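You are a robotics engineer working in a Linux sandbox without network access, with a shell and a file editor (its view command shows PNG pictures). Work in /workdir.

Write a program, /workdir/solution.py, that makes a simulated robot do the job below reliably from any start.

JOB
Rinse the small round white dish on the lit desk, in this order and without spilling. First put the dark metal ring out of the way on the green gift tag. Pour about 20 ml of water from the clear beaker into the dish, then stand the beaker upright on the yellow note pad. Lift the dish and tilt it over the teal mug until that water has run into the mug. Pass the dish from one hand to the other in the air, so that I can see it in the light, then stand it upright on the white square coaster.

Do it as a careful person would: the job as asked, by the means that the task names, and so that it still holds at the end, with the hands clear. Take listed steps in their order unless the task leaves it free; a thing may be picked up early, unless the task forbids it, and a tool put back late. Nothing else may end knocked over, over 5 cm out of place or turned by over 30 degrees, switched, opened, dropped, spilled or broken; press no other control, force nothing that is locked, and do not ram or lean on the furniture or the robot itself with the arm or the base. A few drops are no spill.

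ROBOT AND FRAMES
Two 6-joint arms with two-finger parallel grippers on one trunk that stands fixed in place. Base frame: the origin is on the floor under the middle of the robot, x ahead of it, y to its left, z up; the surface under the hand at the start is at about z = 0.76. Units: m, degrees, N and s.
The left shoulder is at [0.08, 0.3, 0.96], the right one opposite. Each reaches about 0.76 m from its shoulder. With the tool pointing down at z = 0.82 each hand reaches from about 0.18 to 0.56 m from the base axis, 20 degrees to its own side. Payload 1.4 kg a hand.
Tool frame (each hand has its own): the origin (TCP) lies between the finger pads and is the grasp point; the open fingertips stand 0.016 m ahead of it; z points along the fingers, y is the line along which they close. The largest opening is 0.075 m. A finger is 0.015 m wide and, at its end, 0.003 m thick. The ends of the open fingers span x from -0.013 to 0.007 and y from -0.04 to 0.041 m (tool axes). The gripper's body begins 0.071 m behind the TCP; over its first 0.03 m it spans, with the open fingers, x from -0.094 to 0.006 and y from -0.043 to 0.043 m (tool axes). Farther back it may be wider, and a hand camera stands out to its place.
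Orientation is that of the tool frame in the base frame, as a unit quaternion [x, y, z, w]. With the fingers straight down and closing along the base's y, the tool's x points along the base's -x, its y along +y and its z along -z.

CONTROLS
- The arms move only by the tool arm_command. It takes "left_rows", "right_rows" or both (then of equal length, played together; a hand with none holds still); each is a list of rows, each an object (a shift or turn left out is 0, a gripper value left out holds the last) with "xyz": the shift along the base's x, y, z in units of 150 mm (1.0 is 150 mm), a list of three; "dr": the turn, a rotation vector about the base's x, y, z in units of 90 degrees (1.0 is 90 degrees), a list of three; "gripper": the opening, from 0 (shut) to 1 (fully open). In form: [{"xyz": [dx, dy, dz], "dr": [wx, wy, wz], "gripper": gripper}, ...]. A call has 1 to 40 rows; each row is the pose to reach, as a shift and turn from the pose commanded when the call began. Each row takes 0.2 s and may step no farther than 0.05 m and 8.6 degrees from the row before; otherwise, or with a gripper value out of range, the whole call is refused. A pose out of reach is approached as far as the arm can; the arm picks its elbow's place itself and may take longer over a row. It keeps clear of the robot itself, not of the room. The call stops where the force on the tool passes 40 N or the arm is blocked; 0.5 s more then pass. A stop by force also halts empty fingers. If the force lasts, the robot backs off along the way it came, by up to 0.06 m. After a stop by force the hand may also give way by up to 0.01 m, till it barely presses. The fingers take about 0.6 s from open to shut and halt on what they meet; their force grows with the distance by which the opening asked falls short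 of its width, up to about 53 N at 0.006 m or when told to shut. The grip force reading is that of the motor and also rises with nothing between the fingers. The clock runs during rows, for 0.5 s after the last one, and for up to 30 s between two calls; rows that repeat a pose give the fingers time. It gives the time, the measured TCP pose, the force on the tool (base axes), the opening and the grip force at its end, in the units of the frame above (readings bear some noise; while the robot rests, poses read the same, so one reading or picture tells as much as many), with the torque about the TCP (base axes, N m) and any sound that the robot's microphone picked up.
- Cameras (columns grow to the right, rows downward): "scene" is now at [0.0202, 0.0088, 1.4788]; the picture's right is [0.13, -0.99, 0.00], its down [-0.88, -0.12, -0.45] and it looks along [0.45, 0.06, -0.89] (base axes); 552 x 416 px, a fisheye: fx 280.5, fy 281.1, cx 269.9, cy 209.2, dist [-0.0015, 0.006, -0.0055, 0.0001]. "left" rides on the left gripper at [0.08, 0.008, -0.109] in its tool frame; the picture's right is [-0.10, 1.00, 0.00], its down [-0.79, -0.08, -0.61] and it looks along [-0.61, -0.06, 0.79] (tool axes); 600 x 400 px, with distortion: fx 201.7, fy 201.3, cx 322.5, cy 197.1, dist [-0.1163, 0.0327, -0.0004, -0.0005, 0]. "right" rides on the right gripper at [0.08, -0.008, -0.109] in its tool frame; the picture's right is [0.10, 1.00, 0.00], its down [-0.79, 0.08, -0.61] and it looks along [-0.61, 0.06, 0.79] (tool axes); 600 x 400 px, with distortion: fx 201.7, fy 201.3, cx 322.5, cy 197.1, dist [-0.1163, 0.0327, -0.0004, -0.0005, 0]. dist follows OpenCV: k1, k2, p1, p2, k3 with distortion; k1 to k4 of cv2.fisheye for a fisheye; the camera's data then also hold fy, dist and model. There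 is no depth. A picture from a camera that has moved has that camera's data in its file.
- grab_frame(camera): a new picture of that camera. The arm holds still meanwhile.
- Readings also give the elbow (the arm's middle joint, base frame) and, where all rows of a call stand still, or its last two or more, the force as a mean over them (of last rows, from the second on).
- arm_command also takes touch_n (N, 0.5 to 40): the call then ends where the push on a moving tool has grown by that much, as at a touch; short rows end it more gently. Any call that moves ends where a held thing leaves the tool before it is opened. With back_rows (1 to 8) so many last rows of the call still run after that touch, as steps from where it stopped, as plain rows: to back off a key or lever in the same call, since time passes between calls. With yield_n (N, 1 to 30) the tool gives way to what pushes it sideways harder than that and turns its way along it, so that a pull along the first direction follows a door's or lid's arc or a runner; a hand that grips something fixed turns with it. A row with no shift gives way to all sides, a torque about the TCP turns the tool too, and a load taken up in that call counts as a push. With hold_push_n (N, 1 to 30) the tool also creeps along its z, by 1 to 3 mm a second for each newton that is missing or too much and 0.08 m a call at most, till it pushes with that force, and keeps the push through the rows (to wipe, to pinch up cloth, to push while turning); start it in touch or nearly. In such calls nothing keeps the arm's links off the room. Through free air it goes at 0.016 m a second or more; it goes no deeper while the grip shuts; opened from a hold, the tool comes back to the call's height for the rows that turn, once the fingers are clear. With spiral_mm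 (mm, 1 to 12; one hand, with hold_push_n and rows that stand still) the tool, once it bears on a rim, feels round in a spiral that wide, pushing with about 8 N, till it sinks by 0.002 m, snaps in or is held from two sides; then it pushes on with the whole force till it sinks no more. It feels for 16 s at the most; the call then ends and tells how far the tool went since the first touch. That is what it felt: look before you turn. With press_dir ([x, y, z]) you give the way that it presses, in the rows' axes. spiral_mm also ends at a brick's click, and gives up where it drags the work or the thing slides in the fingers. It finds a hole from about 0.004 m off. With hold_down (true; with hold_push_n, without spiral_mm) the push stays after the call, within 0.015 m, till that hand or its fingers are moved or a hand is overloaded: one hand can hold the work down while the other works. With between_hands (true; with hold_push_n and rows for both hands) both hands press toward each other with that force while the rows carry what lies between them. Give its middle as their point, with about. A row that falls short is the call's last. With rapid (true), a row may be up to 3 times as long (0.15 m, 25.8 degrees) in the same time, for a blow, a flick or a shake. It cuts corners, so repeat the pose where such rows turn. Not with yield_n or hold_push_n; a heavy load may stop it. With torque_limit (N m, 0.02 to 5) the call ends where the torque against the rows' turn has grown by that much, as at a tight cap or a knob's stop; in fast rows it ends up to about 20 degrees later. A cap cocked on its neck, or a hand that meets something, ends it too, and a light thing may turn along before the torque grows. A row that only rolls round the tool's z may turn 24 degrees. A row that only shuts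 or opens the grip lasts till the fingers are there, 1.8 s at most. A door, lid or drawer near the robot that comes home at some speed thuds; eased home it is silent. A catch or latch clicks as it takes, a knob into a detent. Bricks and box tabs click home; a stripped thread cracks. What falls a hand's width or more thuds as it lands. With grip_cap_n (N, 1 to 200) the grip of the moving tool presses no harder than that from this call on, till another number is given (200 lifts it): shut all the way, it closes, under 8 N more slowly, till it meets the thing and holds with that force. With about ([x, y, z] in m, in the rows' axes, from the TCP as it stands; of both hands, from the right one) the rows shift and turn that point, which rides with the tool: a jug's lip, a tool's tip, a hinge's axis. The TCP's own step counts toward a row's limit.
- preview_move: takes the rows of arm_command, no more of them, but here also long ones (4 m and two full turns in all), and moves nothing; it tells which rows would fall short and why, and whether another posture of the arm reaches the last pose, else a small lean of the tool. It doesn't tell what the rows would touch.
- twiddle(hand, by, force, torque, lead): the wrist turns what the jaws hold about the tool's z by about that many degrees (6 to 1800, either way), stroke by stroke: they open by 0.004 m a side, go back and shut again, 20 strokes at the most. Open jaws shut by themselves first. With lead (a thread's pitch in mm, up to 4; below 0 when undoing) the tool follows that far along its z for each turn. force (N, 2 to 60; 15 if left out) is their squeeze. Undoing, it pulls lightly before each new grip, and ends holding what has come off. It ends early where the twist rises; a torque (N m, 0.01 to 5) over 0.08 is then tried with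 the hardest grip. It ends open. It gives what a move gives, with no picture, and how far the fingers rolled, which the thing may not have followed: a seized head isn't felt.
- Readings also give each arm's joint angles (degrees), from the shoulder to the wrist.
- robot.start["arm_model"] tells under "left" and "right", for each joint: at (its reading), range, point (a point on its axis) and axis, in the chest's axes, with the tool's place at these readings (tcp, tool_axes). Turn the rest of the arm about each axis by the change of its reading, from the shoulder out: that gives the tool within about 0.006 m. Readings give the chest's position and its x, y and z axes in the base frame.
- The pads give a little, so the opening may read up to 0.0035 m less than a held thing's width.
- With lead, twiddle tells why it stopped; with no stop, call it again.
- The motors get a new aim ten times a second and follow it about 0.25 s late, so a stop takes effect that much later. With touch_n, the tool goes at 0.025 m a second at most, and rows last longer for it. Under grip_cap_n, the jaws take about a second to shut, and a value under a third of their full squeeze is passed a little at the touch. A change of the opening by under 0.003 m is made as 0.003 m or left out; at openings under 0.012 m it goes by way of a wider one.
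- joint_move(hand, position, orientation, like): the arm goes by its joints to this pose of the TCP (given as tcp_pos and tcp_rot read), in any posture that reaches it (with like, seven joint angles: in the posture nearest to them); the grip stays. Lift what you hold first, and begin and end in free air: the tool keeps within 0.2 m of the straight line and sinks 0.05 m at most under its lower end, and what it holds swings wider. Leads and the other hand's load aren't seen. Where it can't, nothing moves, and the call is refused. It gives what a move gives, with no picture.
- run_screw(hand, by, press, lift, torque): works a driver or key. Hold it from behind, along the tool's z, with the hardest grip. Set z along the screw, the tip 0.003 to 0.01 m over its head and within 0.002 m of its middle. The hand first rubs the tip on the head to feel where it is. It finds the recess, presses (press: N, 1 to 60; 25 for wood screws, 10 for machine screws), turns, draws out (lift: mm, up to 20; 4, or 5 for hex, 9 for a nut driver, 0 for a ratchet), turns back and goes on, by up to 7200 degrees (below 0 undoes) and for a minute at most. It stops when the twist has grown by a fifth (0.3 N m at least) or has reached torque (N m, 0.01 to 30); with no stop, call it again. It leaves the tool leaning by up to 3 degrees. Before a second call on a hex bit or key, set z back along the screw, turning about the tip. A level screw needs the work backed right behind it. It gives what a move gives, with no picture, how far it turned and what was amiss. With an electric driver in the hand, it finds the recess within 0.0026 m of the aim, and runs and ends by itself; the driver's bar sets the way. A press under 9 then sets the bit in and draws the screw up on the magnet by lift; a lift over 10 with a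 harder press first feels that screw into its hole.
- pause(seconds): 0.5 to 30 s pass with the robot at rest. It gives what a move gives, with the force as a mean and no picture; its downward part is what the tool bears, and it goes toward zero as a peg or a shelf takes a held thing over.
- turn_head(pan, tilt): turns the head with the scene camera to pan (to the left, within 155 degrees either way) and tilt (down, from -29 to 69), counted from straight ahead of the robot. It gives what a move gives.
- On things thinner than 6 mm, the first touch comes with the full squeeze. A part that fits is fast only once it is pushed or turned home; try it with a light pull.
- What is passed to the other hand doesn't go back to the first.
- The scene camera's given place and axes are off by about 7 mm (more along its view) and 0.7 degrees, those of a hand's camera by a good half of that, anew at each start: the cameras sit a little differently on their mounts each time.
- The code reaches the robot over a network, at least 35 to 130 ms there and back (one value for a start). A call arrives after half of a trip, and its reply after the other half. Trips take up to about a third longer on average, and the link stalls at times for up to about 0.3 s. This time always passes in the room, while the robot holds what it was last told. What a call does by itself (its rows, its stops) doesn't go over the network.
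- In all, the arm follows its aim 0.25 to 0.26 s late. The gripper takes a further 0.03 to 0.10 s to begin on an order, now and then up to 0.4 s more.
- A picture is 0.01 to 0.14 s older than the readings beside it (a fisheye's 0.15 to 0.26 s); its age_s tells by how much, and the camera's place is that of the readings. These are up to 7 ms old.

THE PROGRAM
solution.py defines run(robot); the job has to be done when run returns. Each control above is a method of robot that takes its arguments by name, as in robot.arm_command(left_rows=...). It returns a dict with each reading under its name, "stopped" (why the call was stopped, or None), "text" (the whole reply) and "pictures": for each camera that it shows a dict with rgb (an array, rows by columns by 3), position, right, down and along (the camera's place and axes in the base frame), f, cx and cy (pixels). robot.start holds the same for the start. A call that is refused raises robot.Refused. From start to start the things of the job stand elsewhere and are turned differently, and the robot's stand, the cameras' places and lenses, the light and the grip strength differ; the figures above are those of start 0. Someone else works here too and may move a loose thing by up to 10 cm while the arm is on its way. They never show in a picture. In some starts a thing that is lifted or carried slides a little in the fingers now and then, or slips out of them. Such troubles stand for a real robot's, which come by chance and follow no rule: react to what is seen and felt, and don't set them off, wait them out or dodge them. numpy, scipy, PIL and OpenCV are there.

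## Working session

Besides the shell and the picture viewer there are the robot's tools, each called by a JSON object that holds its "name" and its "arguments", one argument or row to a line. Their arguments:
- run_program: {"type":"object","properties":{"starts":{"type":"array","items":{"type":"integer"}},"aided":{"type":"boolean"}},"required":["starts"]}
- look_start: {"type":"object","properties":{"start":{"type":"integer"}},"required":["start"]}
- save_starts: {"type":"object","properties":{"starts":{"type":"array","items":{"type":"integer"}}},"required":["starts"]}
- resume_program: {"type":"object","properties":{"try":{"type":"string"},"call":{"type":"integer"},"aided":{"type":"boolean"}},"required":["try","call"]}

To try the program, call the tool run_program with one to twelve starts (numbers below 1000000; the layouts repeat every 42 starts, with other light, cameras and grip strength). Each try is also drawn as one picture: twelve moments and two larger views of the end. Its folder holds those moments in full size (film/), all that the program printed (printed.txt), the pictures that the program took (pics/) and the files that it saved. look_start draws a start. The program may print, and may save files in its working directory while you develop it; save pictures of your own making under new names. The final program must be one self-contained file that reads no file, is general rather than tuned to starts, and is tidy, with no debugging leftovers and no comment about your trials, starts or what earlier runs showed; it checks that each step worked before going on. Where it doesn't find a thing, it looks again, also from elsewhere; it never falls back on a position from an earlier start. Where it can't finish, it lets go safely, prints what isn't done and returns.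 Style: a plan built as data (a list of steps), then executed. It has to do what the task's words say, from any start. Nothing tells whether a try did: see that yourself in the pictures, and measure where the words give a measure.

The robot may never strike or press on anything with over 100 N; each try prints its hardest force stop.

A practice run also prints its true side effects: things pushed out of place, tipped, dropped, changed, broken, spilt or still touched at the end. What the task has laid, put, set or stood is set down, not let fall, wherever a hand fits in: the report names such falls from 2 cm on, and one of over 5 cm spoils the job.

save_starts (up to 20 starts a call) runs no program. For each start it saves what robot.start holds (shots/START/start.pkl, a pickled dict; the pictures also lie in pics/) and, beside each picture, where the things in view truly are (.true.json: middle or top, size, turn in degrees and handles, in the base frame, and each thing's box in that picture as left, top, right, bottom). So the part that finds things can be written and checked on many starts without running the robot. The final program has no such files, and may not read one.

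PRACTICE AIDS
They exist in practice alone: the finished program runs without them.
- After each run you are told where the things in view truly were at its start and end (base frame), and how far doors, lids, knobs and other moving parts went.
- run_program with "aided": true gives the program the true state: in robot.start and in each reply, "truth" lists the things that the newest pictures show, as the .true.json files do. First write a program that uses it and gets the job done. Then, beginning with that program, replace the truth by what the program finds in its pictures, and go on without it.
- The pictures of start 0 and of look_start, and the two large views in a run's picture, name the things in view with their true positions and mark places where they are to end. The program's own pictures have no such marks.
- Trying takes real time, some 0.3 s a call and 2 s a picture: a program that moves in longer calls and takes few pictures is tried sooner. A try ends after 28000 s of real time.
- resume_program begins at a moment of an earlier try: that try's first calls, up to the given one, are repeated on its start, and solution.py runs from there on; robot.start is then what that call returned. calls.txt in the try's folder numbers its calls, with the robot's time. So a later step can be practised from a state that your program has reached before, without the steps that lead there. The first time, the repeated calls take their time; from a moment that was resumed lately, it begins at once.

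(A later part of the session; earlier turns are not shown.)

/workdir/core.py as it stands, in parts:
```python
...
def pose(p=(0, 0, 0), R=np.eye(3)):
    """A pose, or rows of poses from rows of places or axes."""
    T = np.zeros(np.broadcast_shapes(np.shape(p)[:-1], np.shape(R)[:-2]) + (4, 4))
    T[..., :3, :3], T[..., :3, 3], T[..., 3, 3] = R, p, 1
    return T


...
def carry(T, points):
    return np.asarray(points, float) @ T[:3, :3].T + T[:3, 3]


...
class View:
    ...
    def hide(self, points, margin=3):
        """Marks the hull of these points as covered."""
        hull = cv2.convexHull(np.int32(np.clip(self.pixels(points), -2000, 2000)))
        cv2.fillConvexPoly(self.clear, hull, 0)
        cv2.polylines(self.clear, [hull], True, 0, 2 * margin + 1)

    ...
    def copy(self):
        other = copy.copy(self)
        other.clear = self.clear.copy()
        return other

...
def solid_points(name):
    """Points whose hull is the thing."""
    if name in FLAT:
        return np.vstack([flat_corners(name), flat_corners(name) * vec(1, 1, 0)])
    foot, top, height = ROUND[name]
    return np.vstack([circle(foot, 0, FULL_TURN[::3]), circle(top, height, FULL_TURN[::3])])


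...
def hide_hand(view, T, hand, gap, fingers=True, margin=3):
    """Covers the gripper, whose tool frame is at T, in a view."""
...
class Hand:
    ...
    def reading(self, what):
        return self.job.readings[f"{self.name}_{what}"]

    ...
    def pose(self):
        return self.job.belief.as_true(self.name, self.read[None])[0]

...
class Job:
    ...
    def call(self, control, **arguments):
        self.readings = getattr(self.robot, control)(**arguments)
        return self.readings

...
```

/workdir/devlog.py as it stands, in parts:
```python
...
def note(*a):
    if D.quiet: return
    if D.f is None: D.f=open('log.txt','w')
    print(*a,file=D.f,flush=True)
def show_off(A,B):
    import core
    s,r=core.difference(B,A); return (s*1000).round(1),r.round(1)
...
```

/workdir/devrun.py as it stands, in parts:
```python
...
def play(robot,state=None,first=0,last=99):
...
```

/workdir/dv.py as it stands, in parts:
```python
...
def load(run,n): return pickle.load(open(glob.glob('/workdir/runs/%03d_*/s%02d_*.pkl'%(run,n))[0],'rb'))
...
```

View /workdir/v/m.png

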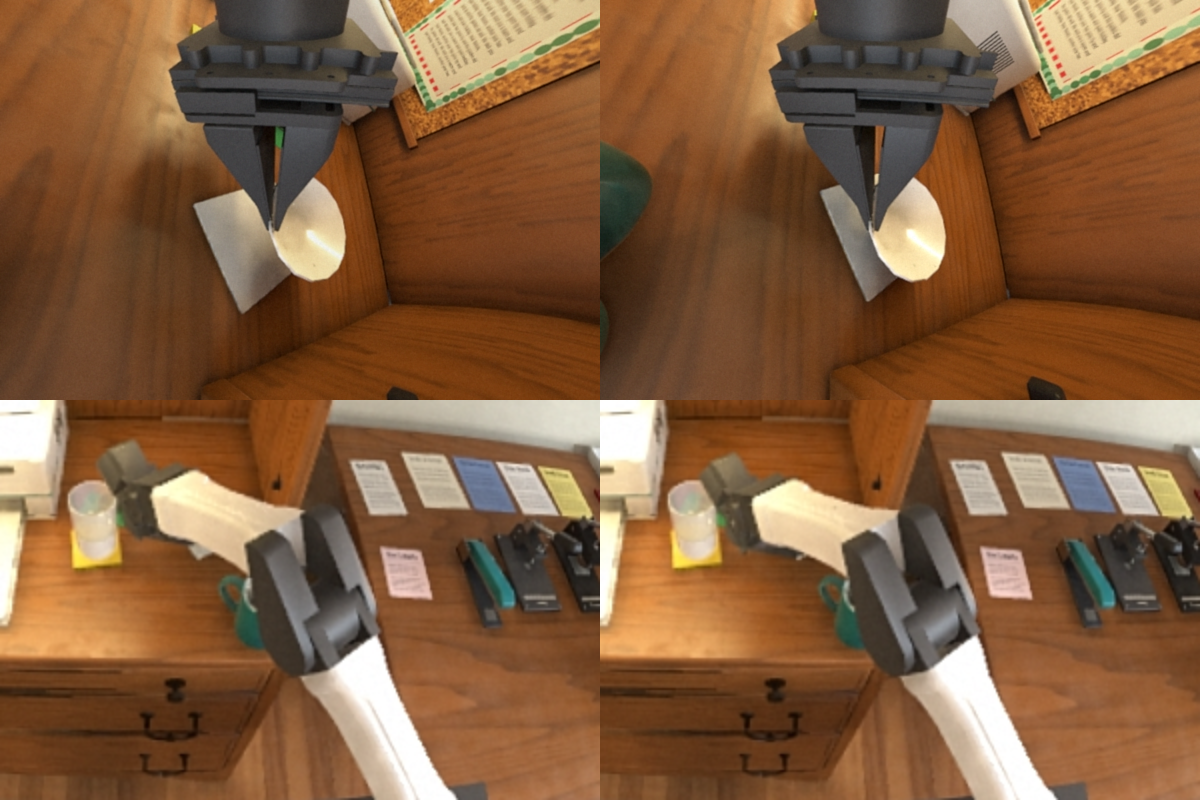

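```bash
cd /workdir; cat > solution.py <<'E'
import numpy as np, cv2
def run(robot):
    r=robot.start
    for i in range(12):
        g=robot.grab_frame(camera='right'); t=[x for x in g['truth'] if 'dish' in x['name']] if isinstance(g['truth'],list) else g['truth']
        print(r['clock'],r['right_tcp_pos'],r['right_joint angles'],r['right_elbow'],g['pictures']['right']['position'],[(x['centre'],x['yaw']) for x in t] if isinstance(t,list) else str(t)[:300])
        r=robot.pause(seconds=0.5)
E
```

```text
(no output)
```

{"name": "resume_program", "arguments": {
  "try": "022_start10",
  "call": 127,
  "aided": true
}}

```text
start 10: the program ran to its end; ended at 251 s after 24 calls; force stops 0; side effects: dish is still touched; picture: runs/024_start10/film.png
truly, at the start (base frame, m): napkin ring middle [0.47, -0.02, 0.773], turned -90.0 degrees; gift tag middle [0.676, 0.054, 0.761], turned 160.0 degrees; water beaker middle [0.466, 0.072, 0.815], turned -94.0 degrees; pin dish middle [0.47, -0.02, 0.773], turned -90.0 degrees; note pad middle [0.588, 0.073, 0.766], turned -83.0 degrees; mug middle [0.456, -0.161, 0.807], turned 57.0 degrees; blank coaster middle [0.635, -0.109, 0.762], turned -63.0 degrees; copy paper stack middle [0.587, 0.31, 0.776], turned -90.0 degrees; bookplate middle [0.55, -0.45, 0.761], turned -94.0 degrees; desk light switch middle [0.638, -0.208, 0.866], slid to 0.012 (shut 0.0, open 0.012); stapler head middle [0.518, -0.59, 0.808], turned to -0.0 degrees (shut 0.0, open 12.0); desk top drawer middle [0.597, 0.173, 0.663], slid to 0.0 (shut 0.0, open 0.368); stapler middle [0.52, -0.59, 0.78], turned -90.0 degrees; folded glasses middle [0.48, 0.61, 0.781], turned -140.0 degrees; printer middle [0.661, 0.31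, 0.834], turned -90.0 degrees; computer power button middle [0.538, 0.65, 0.874], slid to -0.0 (shut 0.0, open 0.002)
truly, at the end (base frame, m): napkin ring middle [0.679, 0.054, 0.77], turned -135.0 degrees; gift tag middle [0.676, 0.054, 0.761], turned 160.0 degrees; water beaker middle [0.591, 0.072, 0.827], turned -89.0 degrees; pin dish middle [0.629, -0.116, 0.789], turned 147.0 degrees; note pad middle [0.588, 0.073, 0.766], turned -83.0 degrees; mug middle [0.456, -0.161, 0.807], turned 57.0 degrees; blank coaster middle [0.635, -0.109, 0.762], turned -63.0 degrees; desk light switch middle [0.638, -0.208, 0.866], slid to 0.012 (shut 0.0, open 0.012); desk top drawer middle [0.597, 0.173, 0.663], slid to 0.0 (shut 0.0, open 0.368); bookplate middle [0.55, -0.45, 0.761], turned -94.0 degrees; copy paper stack middle [0.587, 0.31, 0.776], turned -90.0 degrees; folded glasses middle [0.48, 0.61, 0.781], turned -140.0 degrees; folded receipt middle [0.75, -0.45, 0.761], turned -87.0 degrees; computer power button middle [0.538, 0.65, 0.874], slid to -0.0 (shut 0.0, open 0.002); desk middle drawer middle [0.593, 0.173, 0.502], slid to 0.0 (shut 0.0, open 0.368)
truly, parts that move: desk light switch slides from 0 (shut) to 12 (open) mm: 12 at the start, 12 to 12 on the way, 12 at the end; stapler head turns from 0 (shut) to 12 (open) degrees: -0 at the start, -0 to -0 on the way, -0 at the end; desk top drawer slides from 0 (shut) to 368 (open) mm: 0 at the start, 0 to 0 on the way, 0 at the end; computer power button slides from 0 (shut) to 2 (open) mm: -0 at the start, -0 to -0 on the way, -0 at the end; desk middle drawer slides from 0 (shut) to 368 (open) mm: 0 at the start, 0 to 0 on the way, 0 at the end
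236.9 [0.6058, -0.1068, 0.805] [32.4, 78.6, 0.0, 30.6, 52.4, 127.2, -55.4] [0.2949, -0.1511, 1.012] [ 0.5353 -0.1398  0.9167] [([0.642, -0.108, 0.809], 147.0)]
238.0 [0.606, -0.1066, 0.8055] [32.4, 78.6, 0.0, 30.6, 52.4, 127.2, -55.5] [0.2949, -0.1511, 1.012] [ 0.5351 -0.1401  0.916 ] [([0.63, -0.116, 0.79], 147.0)]
239.2 [0.606, -0.1066, 0.8054] [32.4, 78.6, 0.0, 30.6, 52.4, 127.2, -55.5] [0.2949, -0.1511, 1.012] [ 0.535  -0.1401  0.9159] [([0.629, -0.116, 0.79], 147.0)]
240.3 [0.6059, -0.1066, 0.8053] [32.4, 78.6, 0.0, 30.6, 52.4, 127.2, -55.5] [0.2949, -0.1511, 1.012] [ 0.535  -0.1401  0.9159] [([0.629, -0.116, 0.79], 147.0)]
241.4 [0.6058, -0.1066, 0.8052] [32.4, 78.6, 0.0, 30.6, 52.4, 127.2, -55.5] [0.2949, -0.1511, 1.012] [ 0.5349 -0.14    0.9158] [([0.629, -0.116, 0.79], 147.0)]
242.6 [0.6058, -0.1066, 0.8051] [32.4, 78.6, 0.0, 30.6, 52.4, 127.2, -55.5] [0.295, -0.15, 1.012] [ 0.5349 -0.14    0.9157] [([0.629, -0.116, 0.79], 147.0)]
243.8 [0.6057, -0.1065, 0.8051] [32.4, 78.6, 0.0, 30.7, 52.4, 127.2, -55.5] [0.295, -0.15, 1.012] [ 0.5348 -0.14    0.9157] [([0.629, -0.116, 0.79], 147.0)]
244.9 [0.6056, -0.1065, 0.805] [32.4, 78.6, 0.0, 30.7, 52.4, 127.2, -55.4] [0.295, -0.15, 1.012] [ 0.5348 -0.1399  0.9156] [([0.629, -0.116, 0.79], 147.0)]
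246.1 [0.6056, -0.1065, 0.8049] [32.4, 78.6, 0.0, 30.7, 52.4, 127.2, -55.4] [0.295, -0.15, 1.012] [ 0.5348 -0.1399  0.9155] [([0.629, -0.116, 0.79], 147.0)]
247.2 [0.6055, -0.1065, 0.8048] [32.4, 78.6, 0.0, 30.7, 52.4, 127.2, -55.4] [0.295, -0.15, 1.012] [ 0.5347 -0.1399  0.9155] [([0.629, -0.116, 0.79], 147.0)]
248.3 [0.6055, -0.1065, 0.8047] [32.5, 78.6, 0.0, 30.7, 52.4, 127.2, -55.4] [0.295, -0.15, 1.012] [ 0.5346 -0.1398  0.9151] [([0.629, -0.116, 0.79], 147.0)]
249.4 [0.6054, -0.1065, 0.8046] [32.5, 78.6, 0.0, 30.7, 52.4, 127.2, -55.4] [0.295, -0.15, 1.012] [ 0.5346 -0.1397  0.915 ] [([0.629, -0.116, 0.789], 147.0)]
```

```bash
cd /workdir; cat > solution.py <<'E'
import sys; sys.path.insert(0,'/workdir')
from devrun import *
import cv2
from core import *
old=core.Hand.snapshot
def snap(self):
    a,ra=old(self); q=self.reading('joint angles'); t=self.job.readings['clock']; self.job.call('pause',seconds=0.5); b,rb=old(self)
    A,B=[cv2.cvtColor(v.rgb,cv2.COLOR_RGB2GRAY) for v in (a,b)]
    m=a.copy(); m.pose=self.mount; hide_hand(m,pose(),self.name,self.gap,margin=8)
    if self.load: m.hide(carry(self.load[1],solid_points(self.load[0])),8)
    p=cv2.goodFeaturesToTrack(A,150,.01,8,mask=m.clear); p2,ok,_=cv2.calcOpticalFlowPyrLK(A,B,p,None); d=(p2-p)[ok[:,0]>0,0]
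    note('FLOW',self.name,t,'px %.1f'%np.median(np.linalg.norm(d,axis=1)),np.median(d,0).round(1),'q',q,'read moved',*devlog.show_off(rb,ra),self.load and self.load[0])
    return b,rb
core.Hand.snapshot=snap
def run(robot): play(robot)
E
```

```text
(no output)
```

{"name": "run_program", "arguments": {
  "starts": [10,11]
}}

```text
start 10: the program ran to its end; ended at 296 s after 217 calls; force stops 0; side effects: none; picture: runs/025_start10/film.png
truly, at the start (base frame, m): napkin ring middle [0.47, -0.02, 0.773], turned -90.0 degrees; gift tag middle [0.676, 0.054, 0.761], turned 160.0 degrees; water beaker middle [0.466, 0.072, 0.815], turned -94.0 degrees; pin dish middle [0.47, -0.02, 0.773], turned -90.0 degrees; note pad middle [0.588, 0.073, 0.766], turned -83.0 degrees; mug middle [0.456, -0.161, 0.807], turned 57.0 degrees; blank coaster middle [0.635, -0.109, 0.762], turned -63.0 degrees; copy paper stack middle [0.587, 0.31, 0.776], turned -90.0 degrees; bookplate middle [0.55, -0.45, 0.761], turned -94.0 degrees; desk light switch middle [0.638, -0.208, 0.866], slid to 0.012 (shut 0.0, open 0.012); stapler head middle [0.518, -0.59, 0.808], turned to -0.0 degrees (shut 0.0, open 12.0); desk top drawer middle [0.597, 0.173, 0.663], slid to 0.0 (shut 0.0, open 0.368); stapler middle [0.52, -0.59, 0.78], turned -90.0 degrees; folded glasses middle [0.48, 0.61, 0.781], turned -140.0 degrees; printer middle [0.661, 0.31, 0.834], turned -90.0 degrees; computer power button middle [0.538, 0.65, 0.874], slid to -0.0 (shut 0.0, open 0.002)
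truly, at the end (base frame, m): napkin ring middle [0.681, 0.052, 0.77], turned -137.0 degrees; gift tag middle [0.676, 0.054, 0.761], turned 160.0 degrees; water beaker middle [0.591, 0.071, 0.827], turned -89.0 degrees; pin dish middle [0.633, -0.111, 0.777], turned 164.0 degrees; note pad middle [0.588, 0.073, 0.766], turned -83.0 degrees; mug middle [0.456, -0.161, 0.807], turned 57.0 degrees; blank coaster middle [0.635, -0.109, 0.762], turned -63.0 degrees; bookplate middle [0.55, -0.45, 0.761], turned -94.0 degrees; stapler head middle [0.518, -0.59, 0.808], turned to -0.0 degrees (shut 0.0, open 12.0); copy paper stack middle [0.587, 0.31, 0.776], turned -90.0 degrees; stapler middle [0.52, -0.59, 0.78], turned -90.0 degrees; printer test page button middle [0.68, 0.415, 0.912], slid to -0.0 (shut 0.0, open 0.002); desk light switch middle [0.638, -0.208, 0.866], slid to 0.012 (shut 0.0, open 0.012); printer power button middle [0.68, 0.445, 0.912], slid to -0.0 (shut 0.0, open 0.002); hole punch lever middle [0.537, -0.72, 0.883], turned to -0.0 degrees (shut 0.0, open 32.0)
truly, parts that move: desk light switch slides from 0 (shut) to 12 (open) mm: 12 at the start, 12 to 12 on the way, 12 at the end; stapler head turns from 0 (shut) to 12 (open) degrees: -0 at the start, -0 to -0 on the way, -0 at the end; desk top drawer slides from 0 (shut) to 368 (open) mm: 0 at the start, 0 to 0 on the way, 0 at the end; computer power button slides from 0 (shut) to 2 (open) mm: -0 at the start, -0 to -0 on the way, -0 at the end; hole punch lever turns from 0 (shut) to 32 (open) degrees: -0 at the start, -0 to -0 on the way, -0 at the end; printer test page button slides from 0 (shut) to 2 (open) mm: -0 at the start, -0 to -0 on the way, -0 at the end; desk middle drawer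 slides from 0 (shut) to 368 (open) mm: 0 at the start, 0 to 0 on the way, 0 at the end; printer toner lid turns from 0 (shut) to 80 (open) degrees: -0 at the start, -0 to -0 on the way, -0 at the end

start 11: the program ran to its end; ended at 285 s after 216 calls; force stops 0; side effects: none; picture: runs/025_start11/film.png
truly, at the start (base frame, m): napkin ring middle [0.47, 0.03, 0.773], turned -90.0 degrees; gift tag middle [0.715, 0.015, 0.761], turned 93.0 degrees; water beaker middle [0.47, 0.17, 0.815], turned -90.0 degrees; pin dish middle [0.47, 0.03, 0.773], turned -90.0 degrees; note pad middle [0.565, 0.165, 0.766], turned -90.0 degrees; mug middle [0.501, -0.151, 0.807], turned -35.0 degrees; blank coaster middle [0.601, 0.049, 0.762], turned 111.0 degrees; bookplate middle [0.55, -0.4, 0.761], turned -94.0 degrees; copy paper stack middle [0.587, 0.36, 0.776], turned -90.0 degrees; stapler head middle [0.518, -0.54, 0.808], turned to -0.0 degrees (shut 0.0, open 12.0); desk light switch middle [0.638, -0.158, 0.866], slid to 0.012 (shut 0.0, open 0.012); stapler middle [0.52, -0.54, 0.78], turned -90.0 degrees; desk top drawer middle [0.597, 0.223, 0.663], slid to 0.0 (shut 0.0, open 0.368); printer test page button middle [0.68, 0.465, 0.912], slid to -0.0 (shut 0.0, open 0.002); printer power button middle [0.68, 0.495, 0.912], slid to -0.0 (shut 0.0, open 0.002); printer middle [0.661, 0.36, 0.834], turned -90.0 degrees
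truly, at the end (base frame, m): napkin ring middle [0.694, 0.022, 0.77], turned -85.0 degrees; gift tag middle [0.715, 0.015, 0.761], turned 93.0 degrees; water beaker middle [0.567, 0.166, 0.827], turned -91.0 degrees; pin dish middle [0.599, 0.051, 0.777], turned 169.0 degrees; note pad middle [0.565, 0.165, 0.766], turned -90.0 degrees; mug middle [0.501, -0.151, 0.807], turned -35.0 degrees; blank coaster middle [0.6, 0.048, 0.762], turned 111.0 degrees; stapler head middle [0.518, -0.54, 0.808], turned to -0.0 degrees (shut 0.0, open 12.0); bookplate middle [0.55, -0.4, 0.761], turned -94.0 degrees; stapler middle [0.52, -0.54, 0.78], turned -90.0 degrees; copy paper stack middle [0.587, 0.36, 0.776], turned -90.0 degrees; hole punch lever middle [0.537, -0.67, 0.883], turned to -0.0 degrees (shut 0.0, open 32.0); printer test page button middle [0.68, 0.465, 0.912], slid to -0.0 (shut 0.0, open 0.002); desk light switch middle [0.638, -0.158, 0.866], slid to 0.012 (shut 0.0, open 0.012); hole punch ram middle [0.56, -0.67, 0.797], slid to -0.0 (shut 0.0, open 0.016); hole punch middle [0.55, -0.67, 0.791], turned -90.0 degrees
truly, parts that move: stapler head turns from 0 (shut) to 12 (open) degrees: -0 at the start, -0 to -0 on the way, -0 at the end; desk light switch slides from 0 (shut) to 12 (open) mm: 12 at the start, 12 to 12 on the way, 12 at the end; desk top drawer slides from 0 (shut) to 368 (open) mm: 0 at the start, 0 to 0 on the way, 0 at the end; printer test page button slides from 0 (shut) to 2 (open) mm: -0 at the start, -0 to -0 on the way, -0 at the end; printer power button slides from 0 (shut) to 2 (open) mm: -0 at the start, -0 to -0 on the way, -0 at the end; hole punch lever turns from 0 (shut) to 32 (open) degrees: -0 at the start,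 -0 to -0 on the way, -0 at the end; desk middle drawer slides from 0 (shut) to 368 (open) mm: 0 at the start, 0 to 0 on the way, 0 at the end; hole punch ram slides from 0 (shut) to 16 (open) mm: -0 at the start, -0 to -0 on the way, -0 at the end
```

```bash
cd /workdir; for s in 10 11; do echo == $s; grep FLOW runs/025_start$s/log.txt | sed 's/, 0.0,/,/; s/read moved//' | cut -c6-150; done
```

```text
== 10
left 12.5 px 0.6 [ 0.3 -0. ] q [38.1, 37.5, 65.8, 59.2, 89.4, 0.0]  [ 0.  -0.1  0. ] [-0. -0. -0.] None
left 16.5 px 0.4 [ 0.2 -0.1] q [49.8, 25.0, 100.9, 18.7, 109.0, -29.4]  [-0. -0. -0.] [ 0.  0. -0.] None
left 21.6 px 0.3 [-0.1 -0. ] q [29.6, 26.5, 81.4, 44.5, 77.9, 34.3]  [0.  0.1 0. ] [-0. -0.  0.] None
right 31.1 px 0.2 [-0. -0.] q [34.4, 32.5, 80.4, 49.6, 88.7, -0.1]  [0. 0. 0.] [ 0. -0.  0.] None
right 35.9 px 0.2 [-0.   0.1] q [36.7, 17.5, 119.9, 4.6, 102.7, 72.4]  [0. 0. 0.] [-0. -0.  0.] None
right 42.7 px 0.1 [ 0.1 -0. ] q [35.7, 21.5, 108.7, 20.4, 82.6, -66.4]  [0.1 0.  0. ] [ 0. -0. -0.] None
left 58.0 px 0.2 [-0. -0.] q [49.5, 50.1, 61.7, 57.7, 134.5, 70.7]  [-0.   0.1  0. ] [ 0. -0.  0.] None
left 61.6 px 1.5 [-0.  -0.2] q [47.7, 55.9, 66.8, 45.6, 134.8, 67.8]  [-0.1  0.1 -0.2] [0. 0. 0.] None
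left 69.0 px 0.6 [-0. -0.] q [47.7, 55.2, 65.1, 48.4, 135.0, 67.3]  [ 0.1 -0.   0.1] [-0. -0.  0.] ring
left 80.4 px 0.2 [-0.1 -0. ] q [19.9, 65.4, 52.0, 16.4, 83.6, -6.4]  [0.1 0.1 0. ] [-0. -0.  0.] ring
left 84.3 px 0.2 [-0.1 -0. ] q [19.8, 70.3, 49.6, 12.9, 83.3, -6.5]  [-0.  -0.  -0.1] [-0.  0. -0.] ring
left 95.9 px 0.2 [-0.1 -0.1] q [19.7, 60.4, 52.7, 20.0, 83.4, -6.5]  [-0.   0.1 -0. ] [0. 0. 0.] None
left 106.8 px 0.4 [ 0.1 -0. ] q [27.1, 14.2, 150.4, -41.2, 87.8, -1.2]  [-0.  -0.  -0.1] [ 0.  0. -0.] None
left 110.0 px 0.2 [ 0. -0.] q [27.8, 22.9, 143.5, -43.4, 88.3, -1.1]  [ 0.1 -0.  -0.1] [-0. -0. -0.] None
left 119.7 px 0.2 [ 0.1 -0.1] q [28.2, 23.6, 128.2, -28.8, 88.7, -0.7]  [ 0.1 -0.1  0.1] [-0. -0. -0.] beaker
left 120.8 px 0.2 [ 0.1 -0.1] q [28.2, 23.6, 128.2, -28.8, 88.7, -0.7]  [ 0.1 -0.1  0.1] [-0. -0. -0.] beaker
left 125.8 px 0.2 [-0.1 -0. ] q [20.1, 25.2, 109.6, -7.0, 56.3, -20.3]  [0.1 0.  0.1] [-0. -0.  0.] beaker
left 129.3 px 0.2 [ 0.1 -0. ] q [24.4, 27.6, 108.0, -4.3, 65.6, -26.3]  [ 0.1 -0.1  0. ] [-0. -0. -0.] beaker
left 135.3 px 1.8 [-0.4 -0.3] q [39.5, 38.4, 98.2, 7.5, 105.1, -47.3]  [ 0. -0.  0.] [-0. -0. -0.] beaker
left 146.3 px 0.1 [-0. -0.] q [19.9, 25.9, 108.9, -6.5, 56.3, -20.7]  [0.1 0.1 0.1] [-0. -0.  0.] beaker
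left 152.4 px 0.2 [ 0.1 -0.1] q [39.6, 38.7, 98.0, 7.5, 106.5, -48.1]  [-0.  -0.1 -0.1] [ 0.  0. -0.] beaker
left 163.2 px 0.1 [-0. -0.] q [19.7, 26.1, 108.5, -6.2, 56.3, -20.9]  [0.1 0.  0.1] [-0. -0.  0.] beaker
left 168.2 px 0.4 [ 0.  -0.1] q [22.1, 40.1, 95.9, -14.2, 88.4, -1.0]  [ 0.1 -0.   0.1] [-0. -0. -0.] beaker
left 172.1 px 0.2 [0.1 0.1] q [22.4, 44.4, 97.0, -19.9, 88.7, -0.4]  [-0.  -0.1 -0.1] [ 0.  0. -0.] beaker
left 180.5 px 0.2 [0. 0.] q [22.3, 29.7, 121.9, -31.2, 88.6, -0.8]  [-0. -0. -0.] [ 0.  0. -0.] None
left 194.2 px 0.2 [ 0.1 -0. ] q [27.6, 23.4, 120.6, -3.8, 81.8, 61.5]  [ 0.1 -0.1  0. ] [ 0. -0. -0.] None
left 197.9 px 2.0 [0.2 0.2] q [28.0, 33.5, 121.9, -15.7, 81.9, 61.8]  [-0.1  0.  -0.1] [ 0.  0. -0.] None
left 201.2 px 0.2 [ 0.1 -0. ] q [28.5, 38.1, 118.5, -17.2, 82.3, 62.3]  [ 0.1 -0.   0. ] [-0. -0. -0.] None
left 208.2 px 0.4 [0.2 0. ] q [28.9, 33.7, 115.3, -9.2, 83.0, 62.3]  [ 0.  -0.1  0.1] [-0. -0. -0.] dish
left 214.0 px 0.3 [ 0.1 -0. ] q [36.1, 53.1, 53.6, 39.2, 69.0, 46.3]  [-0. -0.  0.] [-0. -0. -0.] dish
left 217.7 px 0.1 [-0.1  0. ] q [36.0, 54.0, 56.6, 35.8, 68.5, 45.6]  [-0.   0.  -0.1] [ 0.  0. -0.] dish
left 231.5 px 0.3 [-0.  -0.1] q [36.2, 53.4, 57.9, 34.5, 69.0, 45.5]  [0.1 0.  0. ] [-0. -0.  0.] dish
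left 237.7 px 0.6 [-0.1  0. ] q [18.9, 49.5, 62.8, 52.7, 51.3, 9.8]  [0. 0. 0.] [-0. -0.  0.] dish
right 249.0 px 0.2 [ 0.1 -0. ] q [40.4, 7.0, 114.3, 20.3, 94.9, -100.8]  [0.  0.1 0. ] [ 0. -0.  0.] None
right 253.4 px 0.2 [-0.2 -0. ] q [40.8, 12.7, 121.3, 7.7, 95.1, -100.6]  [-0.  -0.1 -0. ] [-0.  0. -0.] None
right 263.7 px 0.3 [-0.1 -0. ] q [40.4, 20.3, 117.7, 3.2, 94.9, -100.6]  [-0. -0. -0.] [-0.  0. -0.] dish
right 273.0 px 0.1 [0.1 0.1] q [31.6, 63.6, 55.3, 37.3, 123.7, -59.4]  [ 0.  -0.1  0. ] [ 0. -0. -0.] dish
right 276.9 px 0.2 [-0.1 -0.1] q [32.0, 73.5, 42.0, 43.3, 126.7, -57.9]  [-0.   0.1 -0.2] [-0.  0. -0.] dish
right 290.2 px 0.4 [ 0.3 -0.3] q [34.7, 65.1, 44.0, 52.3, 128.5, -55.0]  [0.  0.1 0.1] [ 0. -0.  0.] None
== 11
left 12.3 px 0.3 [-0.1 -0. ] q [33.6, 32.8, 87.2, 42.3, 89.3, 0.2]  [ 0. -0.  0.] [-0. -0.  0.] None
left 16.3 px 0.3 [-0.  0.] q [45.8, 22.1, 112.8, 9.8, 109.1, -28.7]  [-0. -0. -0.] [ 0.  0. -0.] None
left 21.3 px 0.3 [ 0.  -0.1] q [24.3, 20.8, 95.5, 36.1, 78.0, 33.5]  [ 0.1 -0.   0.1] [-0. -0.  0.] None
right 30.8 px 0.1 [-0. -0.] q [39.0, 40.8, 73.3, 48.1, 89.0, 0.1]  [0. 0. 0.] [ 0. -0.  0.] None
right 35.6 px 0.1 [-0.  0.] q [41.2, 22.7, 112.2, 7.2, 103.2, 72.8]  [-0.1  0.  -0.1] [-0.  0.  0.] None
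right 42.4 px 0.2 [0.1 0. ] q [40.1, 26.9, 100.5, 22.8, 82.1, -66.8]  [0.  0.  0.1] [ 0. -0. -0.] None
left 56.4 px 0.1 [ 0. -0.] q [35.2, 21.5, 111.8, 4.3, 95.0, 3.9]  [-0. -0.  0.] [-0. -0. -0.] None
left 60.0 px 0.1 [-0. -0.] q [35.1, 32.3, 112.8, -7.9, 95.1, 3.4]  [ 0.1 -0.1  0.1] [-0. -0.  0.] None
left 68.8 px 0.2 [-0.  -0.1] q [34.4, 30.4, 111.5, -5.2, 94.9, 3.6]  [ 0.1 -0.   0.1] [-0. -0. -0.] ring
left 76.2 px 0.1 [-0.1 -0. ] q [24.0, 71.2, 39.2, 18.1, 90.9, -1.0]  [0. 0. 0.] [ 0. -0.  0.] ring
left 80.2 px 0.1 [0. 0.] q [24.2, 75.7, 37.6, 15.6, 91.2, -0.4]  [-0. -0.  0.] [-0.  0. -0.] ring
left 92.1 px 0.8 [-0.4 -0.3] q [24.3, 64.7, 43.5, 21.5, 91.6, -0.2]  [ 0. -0.  0.] [-0. -0. -0.] None
left 103.3 px 0.3 [ 0. -0.] q [27.0, 6.1, 159.4, -44.6, 108.0, 8.9]  [ 0.   0.1 -0. ] [ 0.  0. -0.] None
left 106.4 px 0.1 [-0. -0.] q [25.2, 16.2, 153.7, -49.9, 106.4, 7.2]  [0.1 0.  0. ] [-0. -0.  0.] None
left 114.5 px 0.5 [-0.  0.] q [21.9, 15.9, 139.2, -34.7, 103.3, 5.8]  [ 0.1 -0.   0.1] [-0. -0. -0.] beaker
left 115.7 px 0.3 [-0.  -0.1] q [21.9, 15.9, 139.2, -34.7, 103.3, 5.8]  [-0.  -0.   0.1] [-0. -0. -0.] beaker
left 120.6 px 0.1 [-0. -0.] q [18.9, 12.1, 127.5, -18.5, 69.6, -13.6]  [0.1 0.  0. ] [-0. -0.  0.] beaker
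left 124.2 px 0.1 [ 0.1 -0. ] q [24.0, 16.2, 125.1, -15.7, 78.7, -18.6]  [ 0.1 -0.   0. ] [-0. -0. -0.] beaker
left 130.0 px 0.1 [ 0.  -0.1] q [39.1, 31.7, 107.7, 5.0, 114.5, -35.6]  [ 0.  -0.1  0. ] [-0. -0. -0.] beaker
left 142.2 px 0.1 [-0. -0.] q [18.7, 12.9, 127.3, -18.9, 69.2, -14.1]  [ 0.   0.1 -0. ] [0. 0. 0.] beaker
left 148.3 px 0.5 [ 0.1 -0.1] q [39.4, 32.2, 107.6, 5.1, 116.3, -36.1]  [ 0.  -0.1  0. ] [ 0. -0. -0.] beaker
left 158.9 px 0.1 [-0.  0.] q [18.6, 12.8, 127.6, -19.5, 69.4, -14.0]  [-0.1  0.   0. ] [-0.  0.  0.] beaker
left 163.8 px 0.3 [-0.1 -0.1] q [17.4, 27.9, 116.1, -24.9, 98.1, 2.9]  [0.1 0.  0. ] [-0. -0.  0.] beaker
left 167.7 px 0.1 [-0.1  0.1] q [17.2, 33.2, 116.7, -31.2, 98.3, 2.7]  [ 0.   0.  -0.1] [0. 0. 0.] beaker
left 176.9 px 0.1 [ 0. -0.] q [19.2, 19.2, 138.5, -40.1, 99.8, 3.7]  [ 0.  0. -0.] [-0.  0.  0.] None
left 189.3 px 0.3 [-0.1  0.1] q [26.8, 14.4, 131.4, -6.1, 86.3, 84.3]  [-0.1  0.  -0.1] [0. 0. 0.] None
left 192.8 px 0.1 [-0.   0.1] q [27.5, 25.8, 133.5, -19.5, 86.3, 84.6]  [-0.1 -0.  -0. ] [ 0.  0. -0.] None
left 196.3 px 0.1 [0.1 0. ] q [27.7, 31.3, 129.9, -21.5, 86.6, 84.8]  [ 0.  -0.   0.1] [-0. -0.  0.] None
left 203.3 px 0.2 [ 0.2 -0. ] q [27.8, 26.2, 127.4, -14.5, 86.6, 84.8]  [ 0.  -0.   0.1] [-0. -0. -0.] dish
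left 208.8 px 0.2 [0.1 0. ] q [32.8, 44.2, 71.1, 28.3, 71.1, 74.5]  [ 0. -0.  0.] [-0. -0. -0.] dish
left 212.2 px 0.3 [-0.1  0. ] q [33.3, 45.1, 73.3, 25.9, 71.6, 74.5]  [-0.   0.  -0.1] [ 0.  0. -0.] dish
left 226.1 px 0.2 [-0. -0.] q [33.5, 45.3, 73.9, 24.9, 72.6, 74.1]  [-0.  0. -0.] [0. 0. 0.] dish
left 231.7 px 0.1 [-0. -0.] q [19.0, 58.4, 45.8, 70.4, 51.2, 16.5]  [0. 0. 0.] [-0. -0.  0.] dish
right 238.3 px 0.6 [-0.1 -0.3] q [15.7, 25.6, 86.2, 40.7, 56.5, 32.3]  [-0.   0.4 -0.1] [0. 0. 0.] None
right 242.6 px 0.2 [0.  0.1] q [17.2, 29.3, 93.3, 28.9, 56.4, 33.9]  [-0.1  0.1 -0.1] [-0.  0.  0.] None
right 253.1 px 0.4 [0.1 0. ] q [19.6, 34.2, 91.4, 24.6, 58.5, 36.9]  [ 0.1  0.  -0.1] [-0. -0.  0.] dish
right 261.6 px 0.1 [-0.1  0. ] q [26.2, 52.6, 76.8, 9.9, 84.9, 71.7]  [0.  0.1 0. ] [ 0. -0.  0.] dish
right 265.5 px 0.2 [ 0.1 -0.1] q [26.3, 58.0, 72.3, 10.4, 84.3, 71.8]  [0. 0. 0.] [ 0. -0.  0.] dish
right 278.6 px 0.5 [ 0.  -0.3] q [25.7, 45.7, 79.2, 15.9, 83.4, 71.0]  [0.1 0.  0.1] [ 0. -0. -0.] None
```

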